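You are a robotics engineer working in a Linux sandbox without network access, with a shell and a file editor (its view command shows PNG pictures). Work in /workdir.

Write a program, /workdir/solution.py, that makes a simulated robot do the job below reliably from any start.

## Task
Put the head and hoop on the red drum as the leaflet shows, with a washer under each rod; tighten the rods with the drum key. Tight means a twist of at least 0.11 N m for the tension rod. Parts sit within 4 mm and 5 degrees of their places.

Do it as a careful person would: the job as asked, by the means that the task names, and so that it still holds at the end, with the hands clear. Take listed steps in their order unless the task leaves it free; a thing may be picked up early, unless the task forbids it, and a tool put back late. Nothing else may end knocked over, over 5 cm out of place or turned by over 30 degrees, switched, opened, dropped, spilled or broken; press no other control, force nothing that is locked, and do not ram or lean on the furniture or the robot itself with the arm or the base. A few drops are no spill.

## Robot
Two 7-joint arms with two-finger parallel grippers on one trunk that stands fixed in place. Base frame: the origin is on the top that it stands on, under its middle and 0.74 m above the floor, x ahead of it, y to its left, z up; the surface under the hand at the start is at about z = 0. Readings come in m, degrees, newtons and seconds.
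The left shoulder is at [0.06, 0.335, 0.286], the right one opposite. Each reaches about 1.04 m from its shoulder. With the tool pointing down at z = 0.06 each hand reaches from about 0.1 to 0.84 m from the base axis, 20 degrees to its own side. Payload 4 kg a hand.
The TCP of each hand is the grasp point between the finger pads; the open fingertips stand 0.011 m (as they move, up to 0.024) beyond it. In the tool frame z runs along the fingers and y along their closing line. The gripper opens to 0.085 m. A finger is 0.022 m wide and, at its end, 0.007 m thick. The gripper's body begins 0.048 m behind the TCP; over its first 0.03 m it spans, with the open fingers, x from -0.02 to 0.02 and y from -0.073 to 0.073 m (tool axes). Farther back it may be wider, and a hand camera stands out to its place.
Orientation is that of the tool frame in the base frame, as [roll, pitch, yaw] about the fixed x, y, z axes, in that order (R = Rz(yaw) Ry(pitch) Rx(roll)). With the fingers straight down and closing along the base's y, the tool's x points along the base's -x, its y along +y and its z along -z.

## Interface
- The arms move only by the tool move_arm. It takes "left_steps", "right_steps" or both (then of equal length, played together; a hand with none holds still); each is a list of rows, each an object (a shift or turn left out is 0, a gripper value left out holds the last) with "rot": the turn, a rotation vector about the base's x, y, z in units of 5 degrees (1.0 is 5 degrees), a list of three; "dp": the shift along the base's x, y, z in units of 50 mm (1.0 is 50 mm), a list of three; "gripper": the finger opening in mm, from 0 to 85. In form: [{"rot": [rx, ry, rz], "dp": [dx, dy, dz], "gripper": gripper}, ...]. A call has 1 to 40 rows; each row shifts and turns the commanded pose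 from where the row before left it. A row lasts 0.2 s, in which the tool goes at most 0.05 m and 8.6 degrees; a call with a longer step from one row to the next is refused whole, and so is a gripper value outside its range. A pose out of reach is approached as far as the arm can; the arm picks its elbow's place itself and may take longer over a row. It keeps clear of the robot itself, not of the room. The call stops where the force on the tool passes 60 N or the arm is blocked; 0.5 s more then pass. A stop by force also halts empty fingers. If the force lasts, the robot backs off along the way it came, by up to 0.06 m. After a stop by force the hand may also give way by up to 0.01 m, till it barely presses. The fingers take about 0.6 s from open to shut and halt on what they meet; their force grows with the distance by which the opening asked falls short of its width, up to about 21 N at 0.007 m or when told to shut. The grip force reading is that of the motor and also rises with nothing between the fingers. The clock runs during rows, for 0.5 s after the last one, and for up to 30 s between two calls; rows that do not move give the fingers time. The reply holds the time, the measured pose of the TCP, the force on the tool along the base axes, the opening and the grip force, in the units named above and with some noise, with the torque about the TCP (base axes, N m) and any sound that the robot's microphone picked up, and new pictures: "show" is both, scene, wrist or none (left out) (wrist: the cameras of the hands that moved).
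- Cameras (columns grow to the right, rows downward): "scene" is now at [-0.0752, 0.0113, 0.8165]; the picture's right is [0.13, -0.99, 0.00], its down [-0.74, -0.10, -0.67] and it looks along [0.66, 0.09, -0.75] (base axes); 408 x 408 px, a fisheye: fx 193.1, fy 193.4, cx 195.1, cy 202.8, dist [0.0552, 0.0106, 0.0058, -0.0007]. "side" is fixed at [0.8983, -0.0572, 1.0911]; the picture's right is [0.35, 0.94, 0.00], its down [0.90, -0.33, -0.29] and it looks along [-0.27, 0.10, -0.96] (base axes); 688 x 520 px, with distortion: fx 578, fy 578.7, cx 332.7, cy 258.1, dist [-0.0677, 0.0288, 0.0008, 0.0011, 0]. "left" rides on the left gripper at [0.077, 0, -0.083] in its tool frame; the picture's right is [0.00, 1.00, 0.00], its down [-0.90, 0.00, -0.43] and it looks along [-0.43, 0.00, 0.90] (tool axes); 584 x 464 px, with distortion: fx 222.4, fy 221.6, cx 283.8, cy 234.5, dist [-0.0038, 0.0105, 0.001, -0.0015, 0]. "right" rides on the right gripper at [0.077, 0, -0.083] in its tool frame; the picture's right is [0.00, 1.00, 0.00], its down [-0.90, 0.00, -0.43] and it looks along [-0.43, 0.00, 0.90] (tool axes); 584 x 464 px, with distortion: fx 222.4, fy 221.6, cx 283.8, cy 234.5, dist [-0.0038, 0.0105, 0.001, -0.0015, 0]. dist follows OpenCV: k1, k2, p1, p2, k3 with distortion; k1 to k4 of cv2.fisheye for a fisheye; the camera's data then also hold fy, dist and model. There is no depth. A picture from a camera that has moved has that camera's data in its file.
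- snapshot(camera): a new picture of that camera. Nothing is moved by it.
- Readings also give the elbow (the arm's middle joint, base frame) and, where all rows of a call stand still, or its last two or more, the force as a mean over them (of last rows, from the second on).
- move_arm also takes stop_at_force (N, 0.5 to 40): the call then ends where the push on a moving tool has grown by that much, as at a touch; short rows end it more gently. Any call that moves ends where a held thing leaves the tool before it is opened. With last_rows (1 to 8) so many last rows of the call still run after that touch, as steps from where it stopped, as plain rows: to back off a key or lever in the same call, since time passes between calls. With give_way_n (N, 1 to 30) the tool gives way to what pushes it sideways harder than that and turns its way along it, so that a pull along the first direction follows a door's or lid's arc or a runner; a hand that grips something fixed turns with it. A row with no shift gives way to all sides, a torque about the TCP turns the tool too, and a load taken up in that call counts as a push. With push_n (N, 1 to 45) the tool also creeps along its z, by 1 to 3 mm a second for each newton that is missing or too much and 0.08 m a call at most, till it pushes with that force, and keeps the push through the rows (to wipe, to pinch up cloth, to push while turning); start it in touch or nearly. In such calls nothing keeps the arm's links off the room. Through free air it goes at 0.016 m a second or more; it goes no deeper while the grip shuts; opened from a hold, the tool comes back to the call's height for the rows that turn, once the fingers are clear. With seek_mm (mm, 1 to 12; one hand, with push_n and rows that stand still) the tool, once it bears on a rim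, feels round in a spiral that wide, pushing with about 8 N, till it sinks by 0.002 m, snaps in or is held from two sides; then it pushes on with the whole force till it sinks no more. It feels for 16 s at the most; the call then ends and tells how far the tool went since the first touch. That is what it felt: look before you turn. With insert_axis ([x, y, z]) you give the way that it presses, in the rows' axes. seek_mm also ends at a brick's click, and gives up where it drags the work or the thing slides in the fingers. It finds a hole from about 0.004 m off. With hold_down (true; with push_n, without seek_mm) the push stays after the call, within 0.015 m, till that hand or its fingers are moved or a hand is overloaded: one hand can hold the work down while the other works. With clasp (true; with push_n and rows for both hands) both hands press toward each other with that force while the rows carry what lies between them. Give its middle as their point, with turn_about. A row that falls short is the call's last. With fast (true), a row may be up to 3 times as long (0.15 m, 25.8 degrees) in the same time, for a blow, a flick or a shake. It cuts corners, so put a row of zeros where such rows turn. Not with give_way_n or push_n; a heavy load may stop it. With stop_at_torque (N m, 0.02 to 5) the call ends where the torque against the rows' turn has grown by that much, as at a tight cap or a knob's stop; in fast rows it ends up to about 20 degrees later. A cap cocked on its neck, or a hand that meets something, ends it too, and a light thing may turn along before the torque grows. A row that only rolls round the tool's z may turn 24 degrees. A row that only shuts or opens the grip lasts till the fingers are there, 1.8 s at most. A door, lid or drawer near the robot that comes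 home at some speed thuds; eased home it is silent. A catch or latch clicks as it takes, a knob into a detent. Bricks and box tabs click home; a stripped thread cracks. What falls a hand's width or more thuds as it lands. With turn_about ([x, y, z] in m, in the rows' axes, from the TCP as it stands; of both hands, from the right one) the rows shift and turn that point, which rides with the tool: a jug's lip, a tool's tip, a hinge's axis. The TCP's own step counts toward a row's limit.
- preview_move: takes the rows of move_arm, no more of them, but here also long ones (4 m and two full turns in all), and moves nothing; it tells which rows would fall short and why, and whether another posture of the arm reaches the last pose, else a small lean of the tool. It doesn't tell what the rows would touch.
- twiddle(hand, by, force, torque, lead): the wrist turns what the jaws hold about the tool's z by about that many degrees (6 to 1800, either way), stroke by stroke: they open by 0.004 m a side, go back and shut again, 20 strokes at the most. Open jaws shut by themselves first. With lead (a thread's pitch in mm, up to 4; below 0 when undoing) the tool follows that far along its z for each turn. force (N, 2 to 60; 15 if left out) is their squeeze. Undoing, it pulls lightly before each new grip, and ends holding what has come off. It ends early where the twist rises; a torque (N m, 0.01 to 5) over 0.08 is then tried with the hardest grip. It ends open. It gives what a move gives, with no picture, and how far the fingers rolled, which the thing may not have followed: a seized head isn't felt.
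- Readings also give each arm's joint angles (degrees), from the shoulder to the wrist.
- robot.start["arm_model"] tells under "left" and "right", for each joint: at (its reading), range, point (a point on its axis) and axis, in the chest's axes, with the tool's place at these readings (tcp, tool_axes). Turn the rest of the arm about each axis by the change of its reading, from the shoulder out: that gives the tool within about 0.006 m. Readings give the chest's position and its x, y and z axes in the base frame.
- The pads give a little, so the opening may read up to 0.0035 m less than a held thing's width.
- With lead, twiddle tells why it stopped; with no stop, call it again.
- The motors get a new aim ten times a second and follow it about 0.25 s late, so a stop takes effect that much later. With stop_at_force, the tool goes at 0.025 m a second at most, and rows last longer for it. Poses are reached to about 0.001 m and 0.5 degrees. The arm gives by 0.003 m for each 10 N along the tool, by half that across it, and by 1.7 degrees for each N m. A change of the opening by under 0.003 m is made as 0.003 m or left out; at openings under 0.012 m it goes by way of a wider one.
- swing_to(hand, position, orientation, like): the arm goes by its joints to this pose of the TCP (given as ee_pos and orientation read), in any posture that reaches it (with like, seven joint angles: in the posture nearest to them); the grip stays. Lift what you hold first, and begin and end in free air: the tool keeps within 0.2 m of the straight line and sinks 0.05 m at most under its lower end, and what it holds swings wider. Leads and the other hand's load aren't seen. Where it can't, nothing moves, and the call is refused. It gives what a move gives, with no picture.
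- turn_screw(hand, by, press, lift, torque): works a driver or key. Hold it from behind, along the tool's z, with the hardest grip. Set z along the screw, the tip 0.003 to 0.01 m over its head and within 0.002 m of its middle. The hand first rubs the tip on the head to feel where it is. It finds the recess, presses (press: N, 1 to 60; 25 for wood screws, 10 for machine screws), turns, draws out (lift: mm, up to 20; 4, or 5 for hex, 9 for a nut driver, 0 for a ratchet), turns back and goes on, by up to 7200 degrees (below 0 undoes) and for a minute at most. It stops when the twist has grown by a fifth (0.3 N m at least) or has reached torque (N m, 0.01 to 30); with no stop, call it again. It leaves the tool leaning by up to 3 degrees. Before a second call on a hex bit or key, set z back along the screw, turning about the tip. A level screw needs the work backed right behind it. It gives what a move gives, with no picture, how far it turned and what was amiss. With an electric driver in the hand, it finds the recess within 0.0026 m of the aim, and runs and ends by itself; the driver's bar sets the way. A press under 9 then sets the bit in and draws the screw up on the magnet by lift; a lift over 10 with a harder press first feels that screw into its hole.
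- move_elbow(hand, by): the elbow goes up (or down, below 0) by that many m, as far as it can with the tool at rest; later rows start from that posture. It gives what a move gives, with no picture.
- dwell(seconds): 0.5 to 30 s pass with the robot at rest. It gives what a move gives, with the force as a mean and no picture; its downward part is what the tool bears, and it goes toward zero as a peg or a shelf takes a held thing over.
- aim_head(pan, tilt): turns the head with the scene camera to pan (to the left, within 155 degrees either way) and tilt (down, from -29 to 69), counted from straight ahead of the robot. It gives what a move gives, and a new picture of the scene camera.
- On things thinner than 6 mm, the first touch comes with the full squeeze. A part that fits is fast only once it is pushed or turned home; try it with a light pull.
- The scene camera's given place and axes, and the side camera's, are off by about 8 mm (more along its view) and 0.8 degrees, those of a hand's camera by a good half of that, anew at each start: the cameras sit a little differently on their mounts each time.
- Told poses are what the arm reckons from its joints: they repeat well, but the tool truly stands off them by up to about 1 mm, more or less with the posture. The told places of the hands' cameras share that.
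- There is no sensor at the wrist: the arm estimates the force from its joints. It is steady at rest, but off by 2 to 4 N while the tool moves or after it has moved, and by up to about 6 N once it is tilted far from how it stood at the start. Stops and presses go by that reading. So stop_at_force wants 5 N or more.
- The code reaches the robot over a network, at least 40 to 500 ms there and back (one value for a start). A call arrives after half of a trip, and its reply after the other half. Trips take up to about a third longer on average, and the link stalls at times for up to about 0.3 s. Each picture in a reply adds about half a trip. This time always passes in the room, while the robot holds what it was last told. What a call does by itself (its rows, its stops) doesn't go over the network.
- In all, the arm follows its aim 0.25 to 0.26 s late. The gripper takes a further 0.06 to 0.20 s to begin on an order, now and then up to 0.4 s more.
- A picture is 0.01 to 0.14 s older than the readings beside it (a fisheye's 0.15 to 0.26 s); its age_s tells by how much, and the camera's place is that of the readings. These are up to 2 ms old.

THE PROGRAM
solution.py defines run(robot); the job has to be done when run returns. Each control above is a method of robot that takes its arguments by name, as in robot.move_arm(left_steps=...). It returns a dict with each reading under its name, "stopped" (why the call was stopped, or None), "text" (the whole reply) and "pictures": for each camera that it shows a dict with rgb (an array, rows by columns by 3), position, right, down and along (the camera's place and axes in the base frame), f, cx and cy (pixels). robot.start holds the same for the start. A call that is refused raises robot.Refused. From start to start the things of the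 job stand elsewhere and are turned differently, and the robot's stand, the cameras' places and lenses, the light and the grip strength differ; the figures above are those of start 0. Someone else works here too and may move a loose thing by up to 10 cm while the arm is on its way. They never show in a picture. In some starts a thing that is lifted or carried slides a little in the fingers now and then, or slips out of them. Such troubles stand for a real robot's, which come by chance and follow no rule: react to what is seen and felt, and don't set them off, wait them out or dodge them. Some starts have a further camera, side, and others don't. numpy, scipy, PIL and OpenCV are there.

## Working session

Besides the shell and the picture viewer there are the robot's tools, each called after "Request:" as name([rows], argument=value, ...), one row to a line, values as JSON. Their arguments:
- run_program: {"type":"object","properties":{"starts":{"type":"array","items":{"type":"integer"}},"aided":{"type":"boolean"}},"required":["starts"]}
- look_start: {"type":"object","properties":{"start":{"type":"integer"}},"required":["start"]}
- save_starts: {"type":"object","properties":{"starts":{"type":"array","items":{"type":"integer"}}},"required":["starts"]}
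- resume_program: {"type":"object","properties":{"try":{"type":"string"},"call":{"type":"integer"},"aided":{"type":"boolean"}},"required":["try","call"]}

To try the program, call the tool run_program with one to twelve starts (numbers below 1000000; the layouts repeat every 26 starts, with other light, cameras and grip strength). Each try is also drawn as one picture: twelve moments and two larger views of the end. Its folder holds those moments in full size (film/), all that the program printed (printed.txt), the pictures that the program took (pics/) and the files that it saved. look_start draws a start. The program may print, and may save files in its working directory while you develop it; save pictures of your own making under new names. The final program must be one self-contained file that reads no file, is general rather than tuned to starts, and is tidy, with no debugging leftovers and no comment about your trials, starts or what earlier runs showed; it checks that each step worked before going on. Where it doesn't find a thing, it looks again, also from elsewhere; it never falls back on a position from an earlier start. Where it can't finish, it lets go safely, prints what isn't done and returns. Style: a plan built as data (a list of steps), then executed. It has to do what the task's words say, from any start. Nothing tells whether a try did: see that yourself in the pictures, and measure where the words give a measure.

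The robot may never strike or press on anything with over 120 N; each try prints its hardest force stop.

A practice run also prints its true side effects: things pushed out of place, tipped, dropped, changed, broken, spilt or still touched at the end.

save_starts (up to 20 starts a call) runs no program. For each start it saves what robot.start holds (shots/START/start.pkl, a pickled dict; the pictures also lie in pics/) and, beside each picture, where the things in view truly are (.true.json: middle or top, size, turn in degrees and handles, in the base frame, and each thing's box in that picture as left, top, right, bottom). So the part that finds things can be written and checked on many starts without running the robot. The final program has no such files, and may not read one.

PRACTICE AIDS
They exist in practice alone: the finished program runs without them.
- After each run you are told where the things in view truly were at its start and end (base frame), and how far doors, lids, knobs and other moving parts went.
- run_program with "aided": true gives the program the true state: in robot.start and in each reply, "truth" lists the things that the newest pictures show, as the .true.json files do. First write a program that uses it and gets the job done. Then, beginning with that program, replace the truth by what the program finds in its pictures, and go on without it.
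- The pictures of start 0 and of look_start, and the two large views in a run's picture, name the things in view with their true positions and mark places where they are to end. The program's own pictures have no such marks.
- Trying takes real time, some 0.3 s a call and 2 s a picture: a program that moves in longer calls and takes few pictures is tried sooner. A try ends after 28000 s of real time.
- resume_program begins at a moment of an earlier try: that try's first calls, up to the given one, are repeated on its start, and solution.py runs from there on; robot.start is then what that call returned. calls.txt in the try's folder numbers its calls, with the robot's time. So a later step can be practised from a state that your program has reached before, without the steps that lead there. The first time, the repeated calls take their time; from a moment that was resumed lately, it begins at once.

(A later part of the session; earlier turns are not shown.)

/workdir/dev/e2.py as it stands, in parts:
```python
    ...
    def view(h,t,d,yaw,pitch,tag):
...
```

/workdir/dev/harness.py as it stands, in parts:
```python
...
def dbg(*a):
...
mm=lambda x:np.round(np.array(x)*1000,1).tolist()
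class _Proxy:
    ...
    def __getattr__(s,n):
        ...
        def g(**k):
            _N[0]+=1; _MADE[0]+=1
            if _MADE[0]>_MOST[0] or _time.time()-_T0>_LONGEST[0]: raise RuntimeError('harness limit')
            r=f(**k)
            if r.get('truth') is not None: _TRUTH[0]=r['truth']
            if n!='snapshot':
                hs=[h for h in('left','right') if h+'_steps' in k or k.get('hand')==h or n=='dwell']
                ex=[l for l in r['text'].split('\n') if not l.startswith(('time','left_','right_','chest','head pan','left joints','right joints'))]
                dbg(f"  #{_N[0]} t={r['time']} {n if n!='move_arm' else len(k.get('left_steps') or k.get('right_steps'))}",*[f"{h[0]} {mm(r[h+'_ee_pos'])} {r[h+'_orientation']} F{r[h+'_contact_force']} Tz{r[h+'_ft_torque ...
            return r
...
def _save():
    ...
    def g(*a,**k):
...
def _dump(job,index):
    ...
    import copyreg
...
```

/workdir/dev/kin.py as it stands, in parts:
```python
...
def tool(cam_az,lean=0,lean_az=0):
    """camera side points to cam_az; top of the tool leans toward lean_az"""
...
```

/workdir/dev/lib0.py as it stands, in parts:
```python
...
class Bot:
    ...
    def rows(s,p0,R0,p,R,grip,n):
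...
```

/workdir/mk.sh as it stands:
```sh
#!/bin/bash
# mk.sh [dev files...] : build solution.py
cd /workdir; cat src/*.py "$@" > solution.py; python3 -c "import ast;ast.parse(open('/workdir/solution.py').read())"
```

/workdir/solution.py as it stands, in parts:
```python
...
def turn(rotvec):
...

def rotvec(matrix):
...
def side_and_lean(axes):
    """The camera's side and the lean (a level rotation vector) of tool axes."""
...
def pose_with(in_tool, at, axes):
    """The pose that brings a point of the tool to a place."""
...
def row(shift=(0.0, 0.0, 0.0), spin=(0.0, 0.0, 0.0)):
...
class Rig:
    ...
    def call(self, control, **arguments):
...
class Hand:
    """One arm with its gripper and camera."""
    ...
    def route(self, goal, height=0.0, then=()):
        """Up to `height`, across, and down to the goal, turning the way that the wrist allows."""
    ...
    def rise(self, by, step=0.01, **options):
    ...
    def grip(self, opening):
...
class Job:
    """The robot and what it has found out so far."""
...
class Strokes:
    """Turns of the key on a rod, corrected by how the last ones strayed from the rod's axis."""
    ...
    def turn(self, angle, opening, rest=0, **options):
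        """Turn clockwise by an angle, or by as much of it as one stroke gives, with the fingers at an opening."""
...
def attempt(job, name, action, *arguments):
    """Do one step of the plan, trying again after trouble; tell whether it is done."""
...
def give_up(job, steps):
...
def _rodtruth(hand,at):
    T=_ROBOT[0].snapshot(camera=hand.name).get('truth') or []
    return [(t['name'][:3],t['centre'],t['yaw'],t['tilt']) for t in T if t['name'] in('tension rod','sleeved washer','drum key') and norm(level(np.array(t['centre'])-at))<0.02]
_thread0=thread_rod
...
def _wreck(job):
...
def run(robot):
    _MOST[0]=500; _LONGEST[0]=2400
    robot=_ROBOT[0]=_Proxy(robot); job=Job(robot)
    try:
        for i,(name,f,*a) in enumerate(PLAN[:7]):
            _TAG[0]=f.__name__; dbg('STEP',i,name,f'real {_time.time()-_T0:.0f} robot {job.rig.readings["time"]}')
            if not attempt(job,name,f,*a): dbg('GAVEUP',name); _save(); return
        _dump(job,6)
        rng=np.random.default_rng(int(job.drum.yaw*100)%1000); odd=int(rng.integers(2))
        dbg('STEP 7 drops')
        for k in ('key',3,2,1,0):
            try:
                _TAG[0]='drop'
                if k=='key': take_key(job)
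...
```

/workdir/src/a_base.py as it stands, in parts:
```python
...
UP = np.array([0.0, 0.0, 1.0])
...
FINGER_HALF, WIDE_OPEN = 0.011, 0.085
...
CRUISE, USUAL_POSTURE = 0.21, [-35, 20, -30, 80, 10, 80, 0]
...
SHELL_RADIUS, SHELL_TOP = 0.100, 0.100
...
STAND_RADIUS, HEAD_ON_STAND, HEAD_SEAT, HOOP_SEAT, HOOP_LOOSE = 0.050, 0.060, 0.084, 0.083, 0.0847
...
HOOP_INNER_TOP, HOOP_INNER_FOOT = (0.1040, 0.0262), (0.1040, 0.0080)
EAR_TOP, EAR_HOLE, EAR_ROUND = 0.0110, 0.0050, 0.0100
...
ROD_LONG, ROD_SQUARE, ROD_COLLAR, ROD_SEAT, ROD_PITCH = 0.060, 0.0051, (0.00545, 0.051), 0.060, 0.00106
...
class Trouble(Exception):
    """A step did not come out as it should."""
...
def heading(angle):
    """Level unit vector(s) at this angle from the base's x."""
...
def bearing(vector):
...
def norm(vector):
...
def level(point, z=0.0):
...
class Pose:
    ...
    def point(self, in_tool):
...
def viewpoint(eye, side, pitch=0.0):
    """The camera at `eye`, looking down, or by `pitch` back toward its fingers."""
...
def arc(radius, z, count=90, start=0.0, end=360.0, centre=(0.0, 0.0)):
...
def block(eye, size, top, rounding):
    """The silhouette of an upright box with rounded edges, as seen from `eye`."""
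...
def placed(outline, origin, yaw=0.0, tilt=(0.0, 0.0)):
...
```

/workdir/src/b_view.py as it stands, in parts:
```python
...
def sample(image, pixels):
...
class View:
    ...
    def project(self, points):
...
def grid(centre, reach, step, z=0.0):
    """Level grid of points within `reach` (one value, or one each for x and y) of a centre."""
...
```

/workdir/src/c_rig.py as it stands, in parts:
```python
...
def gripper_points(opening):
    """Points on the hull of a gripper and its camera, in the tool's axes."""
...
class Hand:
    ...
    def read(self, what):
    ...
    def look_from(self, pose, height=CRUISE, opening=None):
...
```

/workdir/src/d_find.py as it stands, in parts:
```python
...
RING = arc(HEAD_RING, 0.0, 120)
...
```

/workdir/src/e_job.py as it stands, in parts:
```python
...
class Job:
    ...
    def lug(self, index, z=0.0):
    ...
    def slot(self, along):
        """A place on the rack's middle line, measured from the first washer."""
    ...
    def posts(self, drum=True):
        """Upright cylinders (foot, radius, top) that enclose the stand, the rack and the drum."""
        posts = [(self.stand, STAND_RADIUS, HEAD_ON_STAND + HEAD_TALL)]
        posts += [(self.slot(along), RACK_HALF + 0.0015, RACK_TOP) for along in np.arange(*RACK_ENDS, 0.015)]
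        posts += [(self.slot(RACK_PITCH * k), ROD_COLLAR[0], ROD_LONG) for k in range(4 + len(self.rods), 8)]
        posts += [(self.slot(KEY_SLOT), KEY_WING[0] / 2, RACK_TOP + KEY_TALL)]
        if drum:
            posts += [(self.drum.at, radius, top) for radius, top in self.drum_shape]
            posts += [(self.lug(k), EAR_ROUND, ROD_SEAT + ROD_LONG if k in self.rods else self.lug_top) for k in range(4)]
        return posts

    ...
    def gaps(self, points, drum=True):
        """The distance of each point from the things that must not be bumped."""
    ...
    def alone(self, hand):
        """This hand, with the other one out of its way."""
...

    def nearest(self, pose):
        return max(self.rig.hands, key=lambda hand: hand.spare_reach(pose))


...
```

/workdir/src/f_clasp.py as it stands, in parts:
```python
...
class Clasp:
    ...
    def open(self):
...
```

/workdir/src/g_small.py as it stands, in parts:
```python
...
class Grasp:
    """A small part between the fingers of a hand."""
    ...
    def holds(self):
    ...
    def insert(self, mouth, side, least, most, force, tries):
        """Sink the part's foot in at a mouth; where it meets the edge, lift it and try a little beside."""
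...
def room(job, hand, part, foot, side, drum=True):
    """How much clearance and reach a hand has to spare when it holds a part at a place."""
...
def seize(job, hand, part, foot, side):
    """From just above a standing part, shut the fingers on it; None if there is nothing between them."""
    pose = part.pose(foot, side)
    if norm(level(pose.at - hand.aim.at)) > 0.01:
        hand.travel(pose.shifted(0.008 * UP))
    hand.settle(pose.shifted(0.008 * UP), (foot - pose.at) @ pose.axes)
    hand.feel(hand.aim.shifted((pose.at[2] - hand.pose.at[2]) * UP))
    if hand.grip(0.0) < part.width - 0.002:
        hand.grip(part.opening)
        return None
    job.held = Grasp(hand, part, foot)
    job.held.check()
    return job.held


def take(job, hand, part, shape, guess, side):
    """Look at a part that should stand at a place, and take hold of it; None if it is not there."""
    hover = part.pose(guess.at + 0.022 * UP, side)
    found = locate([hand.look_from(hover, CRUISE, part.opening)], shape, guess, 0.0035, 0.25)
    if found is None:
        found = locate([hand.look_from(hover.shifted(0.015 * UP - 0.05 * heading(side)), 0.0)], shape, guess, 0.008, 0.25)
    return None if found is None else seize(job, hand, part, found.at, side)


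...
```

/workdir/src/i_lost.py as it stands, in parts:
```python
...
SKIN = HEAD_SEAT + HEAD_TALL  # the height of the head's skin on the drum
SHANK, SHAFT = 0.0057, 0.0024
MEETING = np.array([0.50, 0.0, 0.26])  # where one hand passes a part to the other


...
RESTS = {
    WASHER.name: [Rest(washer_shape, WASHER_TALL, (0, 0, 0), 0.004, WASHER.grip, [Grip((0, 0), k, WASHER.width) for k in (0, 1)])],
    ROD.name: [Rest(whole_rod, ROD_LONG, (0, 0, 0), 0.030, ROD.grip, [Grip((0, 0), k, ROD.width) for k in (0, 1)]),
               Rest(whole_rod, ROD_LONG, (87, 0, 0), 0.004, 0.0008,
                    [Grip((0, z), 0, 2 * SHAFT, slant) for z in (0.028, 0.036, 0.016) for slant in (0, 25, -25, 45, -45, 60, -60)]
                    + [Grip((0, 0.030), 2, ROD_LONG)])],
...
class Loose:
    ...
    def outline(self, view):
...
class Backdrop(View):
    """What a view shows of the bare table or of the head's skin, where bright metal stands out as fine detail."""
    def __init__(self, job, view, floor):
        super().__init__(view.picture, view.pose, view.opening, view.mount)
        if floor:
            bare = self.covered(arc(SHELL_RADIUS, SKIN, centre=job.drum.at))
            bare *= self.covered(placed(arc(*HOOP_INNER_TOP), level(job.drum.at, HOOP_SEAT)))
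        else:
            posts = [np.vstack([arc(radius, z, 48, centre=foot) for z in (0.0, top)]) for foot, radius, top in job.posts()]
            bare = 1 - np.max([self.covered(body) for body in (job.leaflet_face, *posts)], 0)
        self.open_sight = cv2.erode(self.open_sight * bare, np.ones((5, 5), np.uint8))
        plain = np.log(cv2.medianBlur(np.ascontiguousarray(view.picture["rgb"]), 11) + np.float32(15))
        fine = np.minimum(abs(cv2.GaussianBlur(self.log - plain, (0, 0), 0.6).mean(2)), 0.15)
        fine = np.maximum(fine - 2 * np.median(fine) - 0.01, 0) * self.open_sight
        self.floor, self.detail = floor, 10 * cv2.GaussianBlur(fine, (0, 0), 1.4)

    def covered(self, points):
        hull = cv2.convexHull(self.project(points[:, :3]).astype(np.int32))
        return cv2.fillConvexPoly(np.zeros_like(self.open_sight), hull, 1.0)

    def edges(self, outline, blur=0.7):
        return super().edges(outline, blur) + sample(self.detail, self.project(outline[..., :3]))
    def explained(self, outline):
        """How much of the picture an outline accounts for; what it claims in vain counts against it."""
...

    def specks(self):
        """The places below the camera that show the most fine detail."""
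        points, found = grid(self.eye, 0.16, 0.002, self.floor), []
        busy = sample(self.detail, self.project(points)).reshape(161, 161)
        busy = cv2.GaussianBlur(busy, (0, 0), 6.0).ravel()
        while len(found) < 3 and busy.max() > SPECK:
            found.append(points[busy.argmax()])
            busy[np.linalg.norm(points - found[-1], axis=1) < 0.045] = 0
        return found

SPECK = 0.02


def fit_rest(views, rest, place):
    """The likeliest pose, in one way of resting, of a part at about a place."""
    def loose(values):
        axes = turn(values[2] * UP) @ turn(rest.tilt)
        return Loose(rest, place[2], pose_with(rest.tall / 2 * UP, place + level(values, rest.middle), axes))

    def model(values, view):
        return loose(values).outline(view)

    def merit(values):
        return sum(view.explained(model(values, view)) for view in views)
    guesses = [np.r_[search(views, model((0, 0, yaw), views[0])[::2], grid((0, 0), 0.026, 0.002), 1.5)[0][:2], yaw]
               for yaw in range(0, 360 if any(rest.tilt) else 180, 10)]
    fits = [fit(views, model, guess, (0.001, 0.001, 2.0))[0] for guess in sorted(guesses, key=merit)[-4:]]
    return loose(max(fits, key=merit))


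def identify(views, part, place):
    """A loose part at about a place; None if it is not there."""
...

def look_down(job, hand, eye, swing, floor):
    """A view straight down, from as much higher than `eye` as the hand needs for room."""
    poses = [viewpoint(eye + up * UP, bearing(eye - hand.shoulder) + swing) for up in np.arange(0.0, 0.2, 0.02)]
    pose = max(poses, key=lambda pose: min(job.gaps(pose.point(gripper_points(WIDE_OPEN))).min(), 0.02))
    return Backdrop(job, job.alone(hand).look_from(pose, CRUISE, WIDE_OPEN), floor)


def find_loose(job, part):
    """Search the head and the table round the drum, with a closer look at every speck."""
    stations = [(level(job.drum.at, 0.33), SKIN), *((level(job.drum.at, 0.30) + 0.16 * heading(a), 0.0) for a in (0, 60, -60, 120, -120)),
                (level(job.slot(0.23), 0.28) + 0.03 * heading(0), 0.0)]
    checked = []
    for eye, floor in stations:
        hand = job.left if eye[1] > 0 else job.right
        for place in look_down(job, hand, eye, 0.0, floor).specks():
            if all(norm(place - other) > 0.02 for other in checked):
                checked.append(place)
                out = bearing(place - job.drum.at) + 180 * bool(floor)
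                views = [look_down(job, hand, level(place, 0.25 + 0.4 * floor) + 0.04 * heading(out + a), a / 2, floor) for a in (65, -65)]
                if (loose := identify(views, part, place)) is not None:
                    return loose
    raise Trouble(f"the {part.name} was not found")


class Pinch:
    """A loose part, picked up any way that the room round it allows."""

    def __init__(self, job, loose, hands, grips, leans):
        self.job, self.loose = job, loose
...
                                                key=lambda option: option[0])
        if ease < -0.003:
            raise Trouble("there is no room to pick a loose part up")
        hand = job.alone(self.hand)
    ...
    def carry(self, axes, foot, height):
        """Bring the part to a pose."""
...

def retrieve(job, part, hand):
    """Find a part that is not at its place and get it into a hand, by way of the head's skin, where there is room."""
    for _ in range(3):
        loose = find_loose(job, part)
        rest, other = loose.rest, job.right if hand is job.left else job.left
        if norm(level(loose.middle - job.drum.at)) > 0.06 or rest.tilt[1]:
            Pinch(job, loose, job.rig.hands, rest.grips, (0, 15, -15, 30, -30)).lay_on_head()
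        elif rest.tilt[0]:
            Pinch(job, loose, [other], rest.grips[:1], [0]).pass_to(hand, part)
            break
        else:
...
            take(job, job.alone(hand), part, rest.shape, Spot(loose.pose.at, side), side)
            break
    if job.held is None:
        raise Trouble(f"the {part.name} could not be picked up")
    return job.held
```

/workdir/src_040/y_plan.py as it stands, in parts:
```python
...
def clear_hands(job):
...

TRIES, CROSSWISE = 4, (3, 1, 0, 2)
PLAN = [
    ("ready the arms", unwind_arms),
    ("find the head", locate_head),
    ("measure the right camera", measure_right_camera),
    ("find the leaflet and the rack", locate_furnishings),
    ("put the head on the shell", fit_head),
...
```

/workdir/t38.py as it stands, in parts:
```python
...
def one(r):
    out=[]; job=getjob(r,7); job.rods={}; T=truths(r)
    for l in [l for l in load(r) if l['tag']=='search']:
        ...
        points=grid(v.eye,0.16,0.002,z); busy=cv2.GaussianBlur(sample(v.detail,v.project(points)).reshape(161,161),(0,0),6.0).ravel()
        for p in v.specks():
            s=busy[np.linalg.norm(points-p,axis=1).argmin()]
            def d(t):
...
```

View /workdir/v/a.png

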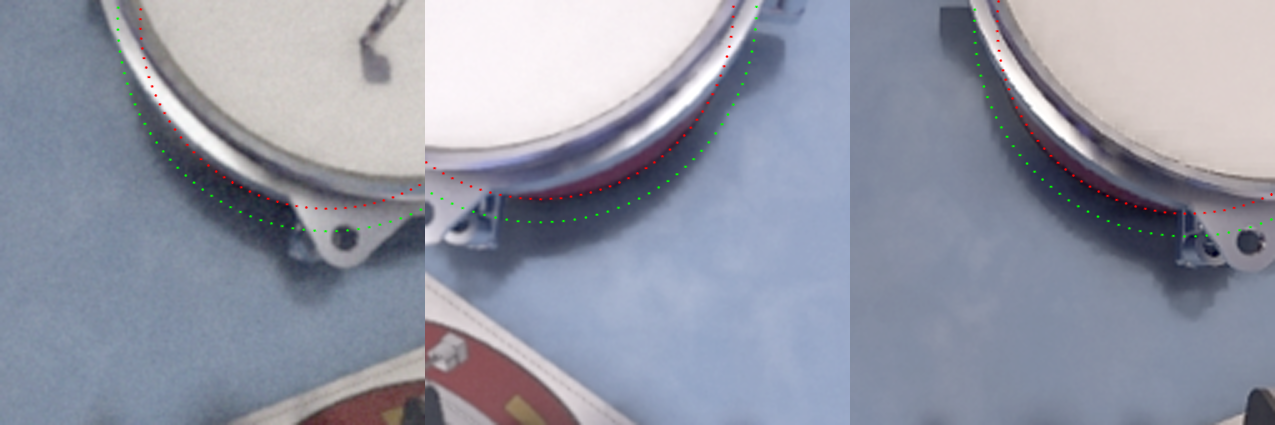

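```bash
cd /workdir && python3 - <<'EOF'
p='/workdir/src/i_lost.py'; s=open(p).read()
a=s.index('        if floor:\n            bare = self.covered'); b=s.index('    def covered(')
s=s[:a]+'''        if floor:
            bare = self.covered(arc(SHELL_RADIUS, SKIN, centre=job.drum.at))
            bare *= self.covered(placed(arc(*HOOP_INNER_TOP), level(job.drum.at, HOOP_SEAT)))
        else:
            bodies = [np.vstack([arc(radius, z, 48, centre=foot) for z in (0.0, top)]) for foot, radius, top in job.posts()]
            bodies += [np.vstack([job.leaflet_face + (-0.004, y, 0.0) for y in (-0.004, 0.004)])]
            table = grid((job.rack.at[0] + TABLE_END - 0.3, self.eye[1]), 0.3, 0.05)
            bare = self.covered(table) * (1 - np.max([self.covered(body) for body in bodies], 0))
        self.open_sight = cv2.erode(self.open_sight * bare, np.ones((5, 5), np.uint8))
        plain = cv2.medianBlur(np.ascontiguousarray(view.picture["rgb"]), 11)
        fine = np.minimum(abs(cv2.GaussianBlur(np.log((self.rgb + 50) / (plain + 50.0)), (0, 0), 0.6).mean(2)), 0.11)
        fine = np.maximum(fine - 2 * np.median(fine) - 0.008, 0).astype(np.float32) * self.open_sight
        if floor:
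            cv2.polylines(fine, [np.round(self.project(RING[:, :3] + job.ring)).astype(np.int32)], True, 0.0, 3)
        self.floor, self.detail = floor, 14 * cv2.GaussianBlur(fine, (0, 0), 1.4)

'''+s[b:]
s=s.replace("SHANK, SHAFT = 0.0057, 0.0024\n","SHANK, SHAFT = 0.0057, 0.0024\nTABLE_END = 0.06  # how far the table goes on behind the rack\n")
a=s.index('    def specks(self)'); b=s.index('def fit_rest(')
s=s[:a]+'''    def specks(self):
        """The places below the camera that show the most fine detail, each with how much."""
        points, found = grid(self.eye, 0.16, 0.002, self.floor), []
        busy = sample(self.detail, self.project(points)).reshape(161, 161)
        busy = cv2.GaussianBlur(busy, (0, 0), 6.0).ravel()
        while len(found) < 3 and busy.max() > 0.04:
            found.append((busy.max(), points[busy.argmax()]))
            busy[np.linalg.norm(points - found[-1][1], axis=1) < 0.045] = 0
        return found


'''+s[b:]
a=s.index('def look_down('); b=s.index('class Pinch')
s=s[:a]+'''def look_down(job, hand, eye, swing, floor):
    """A view straight down, from as much higher than `eye` as the hand needs for room."""
    poses = [viewpoint(eye + up * UP, bearing(eye - hand.shoulder) + swing) for up in np.arange(0.0, 0.2, 0.02)]
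    pose = max(poses, key=lambda pose: min(job.gaps(pose.point(gripper_points(WIDE_OPEN))).min(), 0.02))
    return Backdrop(job, job.alone(hand).look_from(pose, CRUISE, WIDE_OPEN), floor)


def likely_places(job):
    """The specks on the head's skin, and then those on the table round the drum, the plainest first."""
    over_table = [level(job.drum.at, 0.30) + 0.16 * heading(a) for a in (-120, -60, 0, 60, 120)]
    over_table.insert(3, level(job.slot(0.23), 0.28) + 0.03 * heading(0))
    for eyes, floor, most in (([level(job.drum.at, 0.33)], SKIN, 2), (over_table, 0.0, 5)):
        specks = [speck for eye in eyes for speck in look_down(job, job.on_side(eye), eye, 0.0, floor).specks()]
        places = []
        for _, place in sorted(specks, key=lambda speck: -speck[0]):
            if all(norm(place - other) > 0.025 for other in places):
                places.append(place)
        yield from places[:most]


def find_loose(job, part):
    """Take a closer look at every likely place, from two sides that the drum does not block."""
    for place in likely_places(job):
        hand, floor = job.on_side(place), place[2]
        free = bearing(place - job.drum.at) + 180 * bool(floor)
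        eyes = [level(place, 0.29 if floor else 0.24) + 0.045 * heading(free + a) for a in (65, -65)]
        loose = identify([look_down(job, hand, eye, swing, floor) for eye, swing in zip(eyes, (35, -35))], part, place)
        if loose is not None:
            return loose
    raise Trouble(f"the {part.name} was not found")


'''+s[b:]
s=s.replace("(0, 15, -15, 30, -30)","(0, 10, -10, 20, -20, 30, -30)")
open(p,'w').write(s)
p='/workdir/src/e_job.py'; s=open(p).read()
s=s.replace("(self.lug(k), EAR_ROUND, ROD_SEAT","(self.lug(k), 0.013, ROD_SEAT")
s=s.replace('''    def nearest(self, pose):''','''    def on_side(self, point):
        return self.left if point[1] > 0 else self.right

    def nearest(self, pose):''')
open(p,'w').write(s)
p='/workdir/t38.py'; s=open(p).read()
s=s.replace("for p in v.specks():\n            s=busy[np.linalg.norm(points-p,axis=1).argmin()]","for s,p in v.specks():")
open(p,'w').write(s)
EOF
python3 t38.py; python3 t35.py | awk '{print $1,$2,$3,$6,$9}' | tr '\n' ';'
```

```text
0 r0:z0.106t87 r1:z0.004t87 r2:z0.004t87 r3:z0.004t87 k4:z0.114t0
    23=r3(9) 14@0.38,-0.07 11@0.32,0.08 | 30=r2(15) 21=r1(11) 20=r3(16) | 36=r3(2) 26=r1(15) 20=r2(16) | 23=r2(7) 22=r1(14) 12@0.65,0.05 | 37=r2(12) 5@0.43,-0.15 | 41=k4(26) 13@0.31,-0.17 12@0.38,-0.13 | H24=r0(13) H10@0.52,-0.06 H9@0.43,-0.03
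1 r0:z0.004t87 r1:z0.007t95 r2:z0.004t87 r3:z0.004t87 k4:z0.007t99
    35=r0(24) 22=r0(22) 12@0.38,0.00 | 35=r2(3) 25=r0(7) 9@0.60,0.21 | 27=r2(1) 5=r1(22) | H10@0.42,-0.01 H7@0.49,0.07 | 29=r1(9) 14=r2(28) 11=r0(27) | 37=r1(12) 11@0.65,-0.04 | 50=k4(3) 20@0.38,0.03 13@0.31,0.03
2 r0:z0.132t0 r1:z0.03t0 r2:z0.03t0 r3:z0.018t122 k4:z0.114t0
    10@0.38,-0.09 10@0.38,0.18 7@0.41,0.03 | 34=r3(10) 23@0.64,-0.02 | 19=r3(6) | 58=k4(24) 30=r3(12) 22@0.60,0.09 | 4@0.43,-0.16 | 7@0.40,-0.16 5@0.39,-0.05 5@0.37,-0.09 | H27=r0(3) H11@0.44,-0.04
3 r0:z0.004t87 r1:z0.004t87 r2:z0.004t87 r3:z0.03t0 k4:z0.122t0
    7@0.28,0.11 7@0.29,-0.03 6@0.27,0.16 | 38=r1(8) 16=r2(18) 6@0.63,0.11 | 36=r0(7) 19=r2(14) 17@0.63,0.10 | 26=r1(8) 20=r2(17) 11=r2(29) | 22=r2(20) 8@0.43,-0.11 | 15@0.31,-0.13 13@0.32,-0.20 9@0.29,-0.01 | H24=k4(1) H10@0.49,-0.07 H9@0.43,0.01
4 r0:z0.004t87 r1:z0.004t87 r2:z0.03t0 r3:z0.03t1 k4:z0.122t0
    10@0.31,-0.05 8@0.29,0.13 6@0.30,0.19 | 28=r0(17) 20=r1(11) 8@0.62,0.04 | 23=r0(14) 22=r1(15) 8=r2(28) | 18=r1(9) 13=r0(10) |  | 12@0.27,-0.15 11@0.28,-0.04 6@0.22,-0.17 | H20=k4(15) H13@0.47,-0.03 H8@0.37,-0.01
5 r0:z0.106t87 r1:z0.004t87 r2:z0.004t87 r3:z0.03t0 k4:z0.109t99
    12@0.33,0.07 9@0.40,-0.08 8@0.42,0.01 | 24=r2(10) 4@0.47,0.05 | 19=r2(5) | 24=r2(5) |  | 15@0.38,-0.24 13@0.37,-0.18 10@0.39,-0.28 | H34=k4(9) H25=r0(16) H12@0.53,-0.11
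6 r0:z0.004t87 r1:z0.004t87 r2:z0.034t85 r3:z0.004t87 k4:z0.122t0
    14@0.29,0.18 9@0.35,0.02 9@0.24,0.17 | 36=r1(26) 22=r0(16) 5@0.68,0.07 | 33=r1(18) 21=r0(4) 19=r3(12) | H50=k4(7) H14@0.57,-0.03 H9@0.40,0.02 | 30=r1(14) 30=r0(11) 10=r2(26) | 35=r1(22) 16=r3(14) 7@0.40,-0.06 | 18@0.35,0.06 13@0.34,-0.19 10@0.34,-0.12
7 r0:z0.106t86 r1:z0.03t0 r2:z0.004t87 r3:z0.034t87 k4:z0.109t99
    11@0.33,0.09 7@0.39,0.06 7@0.34,-0.02 |  | 24=r2(18) | 23=r2(19) 4=r2(27) 4@0.52,-0.17 | 28=r2(15) 7@0.43,-0.14 | 15@0.37,-0.01 9@0.36,-0.21 8@0.35,-0.11 | H38=k4(4) H24=r0(14) H12@0.42,-0.01
22 r0:z0.106t87 r1:z-0.736t87 r2:z0.004t87 r3:z0.004t87 k4:z0.114t0
    9@0.37,0.07 9@0.33,0.15 8@0.34,-0.00 | 24=r2(14) 22=r3(20) | 21=r2(17) 19=r3(15) | H19=r0(3) H9@0.43,-0.00 H4@0.49,0.08 | 26=r2(13) 26=r3(18) |  | 16@0.35,-0.14 13@0.39,0.04 13@0.35,-0.21
23 r0:z-0.736t87 r1:z0.03t0 k2:z0.122t0 r3:z0.004t87
    9@0.32,0.16 9@0.30,0.03 7@0.36,0.08 |  |  | H25=k2(13) H7@0.42,0.01 |  |  | 18@0.29,-0.11 15@0.38,0.06 13@0.28,-0.21
24 r0:z0.008t80 r1:z0.004t87 r2:z0.004t87 r3:z0.004t87 k4:z0.122t0
    11@0.29,0.15 8@0.21,0.22 8@0.29,0.20 | 42=r2(4) 27=r1(9) 24=r3(16) | 36=r2(3) 25=r1(14) 23=r3(10) | H55=k4(6) H9@0.38,0.01 H7@0.49,-0.04 | 37=r2(5) 29=r1(16) 21=r3(18) |  | 17@0.27,-0.10 13@0.28,0.05 13@0.27,-0.16
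25 r0:z0.132t0 r1:z0.004t87 r2:z0.03t0 r3:z-0.736t87 k4:z0.122t0
    20@0.41,-0.06 7@0.42,-0.00 6@0.40,0.19 | 13=r1(14) | 15=r1(16) 6=r1(30) | 16=r1(11) 6@0.66,0.02 |  | 18@0.29,-0.12 11@0.42,-0.02 8@0.36,-0.02 | H29=k4(16) H27=r0(3) H5@0.46,-0.02
0 rod z0.106 0.87 5.9;0 rod z0.004 0.78 -5.9;0 rod z0.004 0.83 5.2;0 rod z0.004 0.74 5.9;1 key z0.007 0.92 6.0;1 rod z0.004 0.84 2.3;1 rod z0.004 0.68 2.3;1 rod z0.004 0.79 2.0;1 rod z0.004 0.85 5.9;    ;3 rod z0.004 0.73 2.2;3 rod z0.004 0.73 5.3;3 rod z0.004 0.77 5.3;4 rod z0.004 0.37 -10.9;4 rod z0.004 0.72 4.0;5 rod z0.106 0.96 5.9;5 key z0.109 0.90 5.9;5 rod z0.004 0.67 2.1;5 rod z0.004 0.49 0.4;6 rod z0.004 0.70 5.3;6 rod z0.004 0.74 0.8;6 rod z0.004 0.65 5.6;7 key z0.109 0.83 6.0;7 rod z0.004 0.53 2.8;7 rod z0.106 0.82 5.9;22 rod z0.106 0.66 5.9;22 rod z0.004 0.56 -2.0;22 rod z0.004 0.46 5.3;23 rod z0.004 0.19 -4.2;24 rod z0.008 0.74 4.0;24 rod z0.004 0.78 5.3;24 rod z0.004 0.84 3.5;24 rod z0.004 0.76 5.2;25 rod z0.004 0.64 -1.8;
```

```bash
cd /workdir && python3 - <<'EOF'
p='/workdir/src/i_lost.py'; s=open(p).read()
s=s.replace("[np.vstack([job.leaflet_face + (-0.004, y, 0.0) for y in (-0.004, 0.004)])]","[np.vstack([job.leaflet_face + shift for shift in 0.007 * heading(np.arange(45, 360, 90))])]")
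s=s.replace("busy.max() > 0.04","busy.max() > 0.08")
open(p,'w').write(s)
EOF
python3 t38.py | grep -o "[H0-9]*@[-0-9.,]*" | tr '\n' ' '
cat > dev/s14.py <<'EOF'
_SLIP=[None]; _JOB=[None]
def _T(hand,names=('tension rod','drum key','sleeved washer')):
    return [t for t in (_ROBOT[0].snapshot(camera=hand.name).get('truth') or []) if t['name'] in names]
def _s(T): return [(t['name'][-3:],t['centre'],t['yaw'],t['tilt']) for t in T]
_travel0=Hand.travel
def _travel(self,goal,height=0.0,opening=None,then=()):
    job=_JOB[0]
    if _SLIP[0] and job.held is not None and job.held.hand is self and job.held.part.name==_SLIP[0][0] and job.key_on is None and job.pinch is None and norm(level(goal.at-self.aim.at))>0.065:
        name,mode,u,a=_SLIP[0]; _SLIP[0]=None; g=job.held
        if mode=='fall':
            way=self.route(goal,height); n=int(u*(len(way)-1)); way=way[:n+4]+[way[:n+4][-1]]*3
            poses=[self.aim]+way; rows=[row(q.at-p.at,rotvec(q.axes@p.axes.T)) for p,q in zip(poses,poses[1:])]
            rows[max(n-1,0)]['gripper']=g.part.width*1000+9; self.aim=way[-1]; job.rig.call('move_arm',**{self.name+'_steps':rows})
            dbg('DROP',name,mode,n,'near',mm(way[min(n,len(way)-1)].at))
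        else:
            spots=[level(job.drum.at,SKIN)+(0.02+0.055*u)*heading(a)] if mode!='table' else [level(job.drum.at)+(0.15+0.05*u)*heading(self.outward*(60+a/9))]
            side=90*self.outward
            tilt={'edge':turn(-50*heading(side+90)),'flat':turn(45*heading(side)),'table':turn(40*heading(side-90*self.outward+90*self.outward))}[mode]
            p=g.pose(spots[0],side); foot=spots[0]+({'edge':0.007}.get(mode,0.03))*UP
            if mode=='table': tilt=turn(-35*self.outward*heading(0)); p=g.pose(spots[0],0.0)
            _travel0(self,pose_with(g.tip,foot,tilt@p.axes),0.25)
            self.grip(0.04); dbg('DROP',name,mode,mm(foot)); self.rise(0.06)
        self.grip(0.0); raise Trouble('forced slip')
    return _travel0(self,goal,height,opening,then)
Hand.travel=_travel
_ident0=identify
def identify(views,part,place):
    t0=_time.time()
    lo=max((fit_rest(views,rest,place) for rest in RESTS[part.name]),key=lambda l:sum(v.explained(l.outline(v)) for v in views))
    m=np.mean([v.edges(lo.outline(v)).mean() for v in views])
    T=[t for t in (_TRUTH[0] or []) if t['name'].endswith(part.name) and norm(np.array(t['centre'])-place)<0.05]
    dbg('IDENT',part.name,'at',mm(place),f'{m:.2f}',lo.rest.tilt,mm(lo.middle),f'h{bearing(lo.pose.axes[:,0]):.0f}','true',_s(T),f'view {len(_VIEWS)-1} {_time.time()-t0:.0f}s')
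    _VIEWS[-1]['ident']=(part.name,place,m)
    return lo if m>0.45 else None
_pinch0=Pinch.__init__
def _pinch(self,job,loose,hands,grips,leans):
    _pinch0(self,job,loose,hands,grips,leans)
    dbg('PINCH',self.hand.name,self.grip,f'lean {norm(side_and_lean(self.tool.axes)[1]):.0f} w{self.hand.opening*1e3:.1f}')
Pinch.__init__=_pinch
_retr0=retrieve
def retrieve(job,part,hand):
    tag=_TAG[0]; _TAG[0]='retrieve'; dbg('RETRIEVE',part.name,hand.name,f'real {_time.time()-_T0:.0f}')
    try: g=_retr0(job,part,hand)
    finally: _TAG[0]=tag
    T=[t for t in _T(g.hand) if norm(np.array(t['centre'])-g.foot)<0.04]
    dbg('GOT',part.name,'foot',mm(g.foot),f'w{g.hand.opening*1e3:.1f}',_s(T),f'real {_time.time()-_T0:.0f}'); return g
def _visit(job,k): Strokes(job,k)
def _drops(job,first=0):
    rng=np.random.default_rng(int(job.drum.yaw*100)%1000)
    w=int(rng.integers(4)) if rng.random()<0.35 else -1; r=rng.permutation(4)[:2]
    steps=[(7+k,f'washer {k}',put_washer,k,('washer','fall',rng.random(),0) if k==w else None) for k in range(4)]
    steps+=[(11+k,f'rod {k}',put_rod,k,('rod','fall',rng.random()*(0.45 if k==r[0] else 1),0) if k in r else None) for k in range(4)]
    modes=['fall','fall',str(rng.choice(['edge','flat'])),str(rng.choice(['table','fall']))]; rng.shuffle(modes)
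    steps+=[(15+k,f'key {k}',_visit,k,('key',modes[k],rng.random(),rng.uniform(0,360))) for k in range(4)]
    for i,name,f,k,slip in steps:
        if i<first or f is put_rod and k not in job.washers or f is _visit and k not in job.rods: continue
        _TAG[0]=f.__name__; dbg('STEP',i,name,f'real {_time.time()-_T0:.0f} robot {job.rig.readings["time"]}'); _SLIP[0]=slip
        if not attempt(job,name,f,k):
            dbg('GAVEUP',name); _wreck(job); give_up(job,[])
            if f is _visit: return
        _SLIP[0]=None; _dump(job,i)
    dbg('STEP 23 back'); attempt(job,'back',return_key); clear_hands(job); dbg('STEP 25 end',f'real {_time.time()-_T0:.0f}')
def run(robot):
    _MOST[0]=1500; _LONGEST[0]=5400
    robot=_ROBOT[0]=_Proxy(robot); job=_JOB[0]=Job(robot)
    try:
        for i,(name,f,*a) in enumerate(PLAN[:7]):
            _TAG[0]=f.__name__; dbg('STEP',i,name,f'real {_time.time()-_T0:.0f} robot {job.rig.readings["time"]}')
            if not attempt(job,name,f,*a): dbg('GAVEUP',name); _save(); return
        _dump(job,6); _drops(job)
    except Exception: dbg('FAIL',_tb.format_exc())
    _save()
EOF
sed -i 's/^TRIES, CROSSWISE = 4/TRIES, CROSSWISE = 4/' src/y_plan.py; ./mk.sh dev/harness.py dev/s14.py; python3 -m pyflakes solution.py 2>/dev/null | head; sed -n '/^class Pinch/,$p' src/i_lost.py
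```

```text
14@0.38,-0.07 9@0.41,0.05 12@0.65,0.05 12@0.31,-0.17 12@0.38,-0.13 H10@0.52,-0.06 H9@0.43,-0.03 12@0.38,0.00 9@0.60,0.21 H10@0.42,-0.01 11@0.65,-0.04 20@0.38,0.03 9@0.39,-0.09 23@0.64,-0.02 22@0.60,0.09 H11@0.44,-0.04 17@0.63,0.10 H10@0.49,-0.07 H9@0.43,0.01 10@0.31,-0.05 8@0.62,0.04 H13@0.47,-0.03 9@0.40,-0.08 H12@0.53,-0.11 H14@0.57,-0.03 H9@0.40,0.02 16@0.35,0.06 15@0.37,-0.01 H12@0.42,-0.01 9@0.37,0.07 H9@0.43,-0.00 13@0.39,0.04 11@0.44,-0.10 15@0.38,0.06 H9@0.38,0.01 20@0.41,-0.06 13@0.29,-0.12 11@0.42,-0.02 class Pinch:
    """A loose part, picked up any way that the room round it allows."""

    def __init__(self, job, loose, hands, grips, leans):
        self.job, self.loose = job, loose
        ease, self.hand, self.grip, tool = max((self.option(*choice) for choice in product(hands, grips, (90, -90), leans)),
                                                key=lambda option: option[0])
        if ease < -0.003:
            raise Trouble("there is no room to pick a loose part up")
        hand = job.alone(self.hand)
        hand.travel(tool.shifted(0.02 * UP), CRUISE, self.grip.opening)
        hand.settle(tool.shifted(0.008 * UP), fingertip(self.grip.width) * UP)
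        hand.feel(hand.aim.shifted((tool.at[2] - hand.pose.at[2]) * UP))
        hand.grip(0.0)
        self.tool, job.pinch = hand.pose, self
        hand.rise(0.03)
        self.check()

    def option(self, hand, grip, swing, lean):
        """How easy a grip is, with the hand, the grip and the tool's pose."""
        job, loose, (x, z) = self.job, self.loose, grip.point
        side = bearing(loose.pose.axes[:, grip.line]) + grip.slant + swing
        low_corner = (0.007 * np.sign(lean), 0.0, fingertip(grip.width))
        tool = pose_with(low_corner, loose.pose.point((x, 0.0, z)), tool_axes(side, lean, side))
        tool = tool.shifted((loose.floor + loose.rest.tips - tool.point(gripper_points(grip.width))[:, 2].min()) * UP)
        hull = tool.point(gripper_points(grip.opening))
        inside_hoop = HOOP_INNER_TOP[0] - np.linalg.norm((hull - job.drum.at)[:, :2], axis=1)
        ease = min(np.maximum(job.gaps(hull), inside_hoop if loose.floor else -1).min(), hand.spare_reach(tool.shifted(0.03 * UP)), 0.006)
        return ease - 0.00003 * (abs(lean) + abs(grip.slant)) - 0.0001 * norm(tool.at - hand.shoulder), hand, grip, tool

    def check(self):
        if self.hand.opening < self.grip.width - 0.003:
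            self.job.pinch = None
            raise Trouble("a loose part is not in the fingers")

    def carry(self, axes, foot, height):
        """Bring the part to a pose."""
        part = self.loose.pose
        goal = pose_with((part.at - self.tool.at) @ self.tool.axes, foot, axes @ part.axes.T @ self.tool.axes)
        self.job.alone(self.hand).travel(goal, height)
        self.check()

    def lay_on_head(self):
        """Put the part down on the middle of the skin; one that stood on edge is tipped, so that it falls flat."""
        hand, loose, job = self.hand, self.loose, self.job
        axes = turn(-30 * hand.outward * bool(loose.rest.tilt[1]) * heading(0)) @ turn(-self.tool.side * UP) @ loose.pose.axes
        self.carry(axes, level(job.drum.at, SKIN + loose.rest.middle + 0.02) - axes[:, 2] * loose.rest.tall / 2, CRUISE)
        hand.feel(hand.aim.shifted(-0.0195 * UP))
        hand.grip(self.grip.width + 0.014)
        job.pinch = None
        hand.rise(0.04)

    def pass_to(self, taker, part):
        """Hold the part upright from the side, for the other hand to take from above."""
        giver, yaw = self.hand, 90 - 80 * self.hand.outward
        self.carry(turn(yaw * UP), MEETING, 0.3)
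        foot = giver.pose.point((self.loose.pose.at - self.tool.at) @ self.tool.axes) + 0.0015 * UP
        taker.travel(part.pose(foot + 0.022 * UP, wrap(yaw, 180)), 0.3, part.opening)
        if seize(self.job, taker, part, foot, wrap(yaw, 180)) is not None:
            self.job.pinch = None
            giver.grip(0.03)
            giver.move(giver.aim.shifted(-0.06 * giver.aim.axes[:, 2]), 0.015)
            giver.park()
        return self.job.held


def retrieve(job, part, hand):
    """Find a part that is not at its place and get it into a hand, by way of the head's skin, where there is room."""
    for _ in range(3):
        loose = find_loose(job, part)
        rest, other = loose.rest, job.right if hand is job.left else job.left
        if norm(level(loose.middle - job.drum.at)) > 0.06 or rest.tilt[1]:
            Pinch(job, loose, job.rig.hands, rest.grips, (0, 10, -10, 20, -20, 30, -30)).lay_on_head()
        elif rest.tilt[0]:
            Pinch(job, loose, [other], rest.grips[:1], [0]).pass_to(hand, part)
            break
        else:
            side = wrap(bearing(loose.pose.axes[:, 0]), 180)
            take(job, job.alone(hand), part, rest.shape, Spot(loose.pose.at, side), side)
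            break
    if job.held is None:
        raise Trouble(f"the {part.name} could not be picked up")
    return job.held
```

```bash
cd /workdir && python3 - <<'EOF'
p='/workdir/src/g_small.py'; s=open(p).read()
a=s.index('    if hand.grip(0.0) < part.width - 0.002:'); b=s.index('def take(job')
s=s[:a]+'''    hand.grip(0.0)
    if (grasp := Grasp(hand, part, foot)).holds():
        job.held = grasp
    else:
        hand.grip(part.opening)
        hand.rise(0.022)
    return job.held


'''+s[b:]
s=s.replace("shut the fingers on it; None if there is nothing between them.","shut the fingers on it; None if they don't get it.")
open(p,'w').write(s)
p='/workdir/src/i_lost.py'; s=open(p).read()
s=s.replace("if self.hand.opening < self.grip.width - 0.003:","if self.hand.opening < 0.002:")
s=s.replace("hand.grip(self.grip.width + 0.014)","hand.grip(hand.opening + 0.014)")
s=s.replace('''        self.carry(turn(yaw * UP), MEETING, 0.3)
''','''        if abs(giver.opening - self.grip.width) > 0.0025:
            raise Trouble(f"the {part.name} sits askew in the fingers")
        self.carry(turn(yaw * UP), MEETING, 0.3)
''')
open(p,'w').write(s)
EOF
./mk.sh dev/harness.py dev/s14.py
```

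```text
(no output)
```

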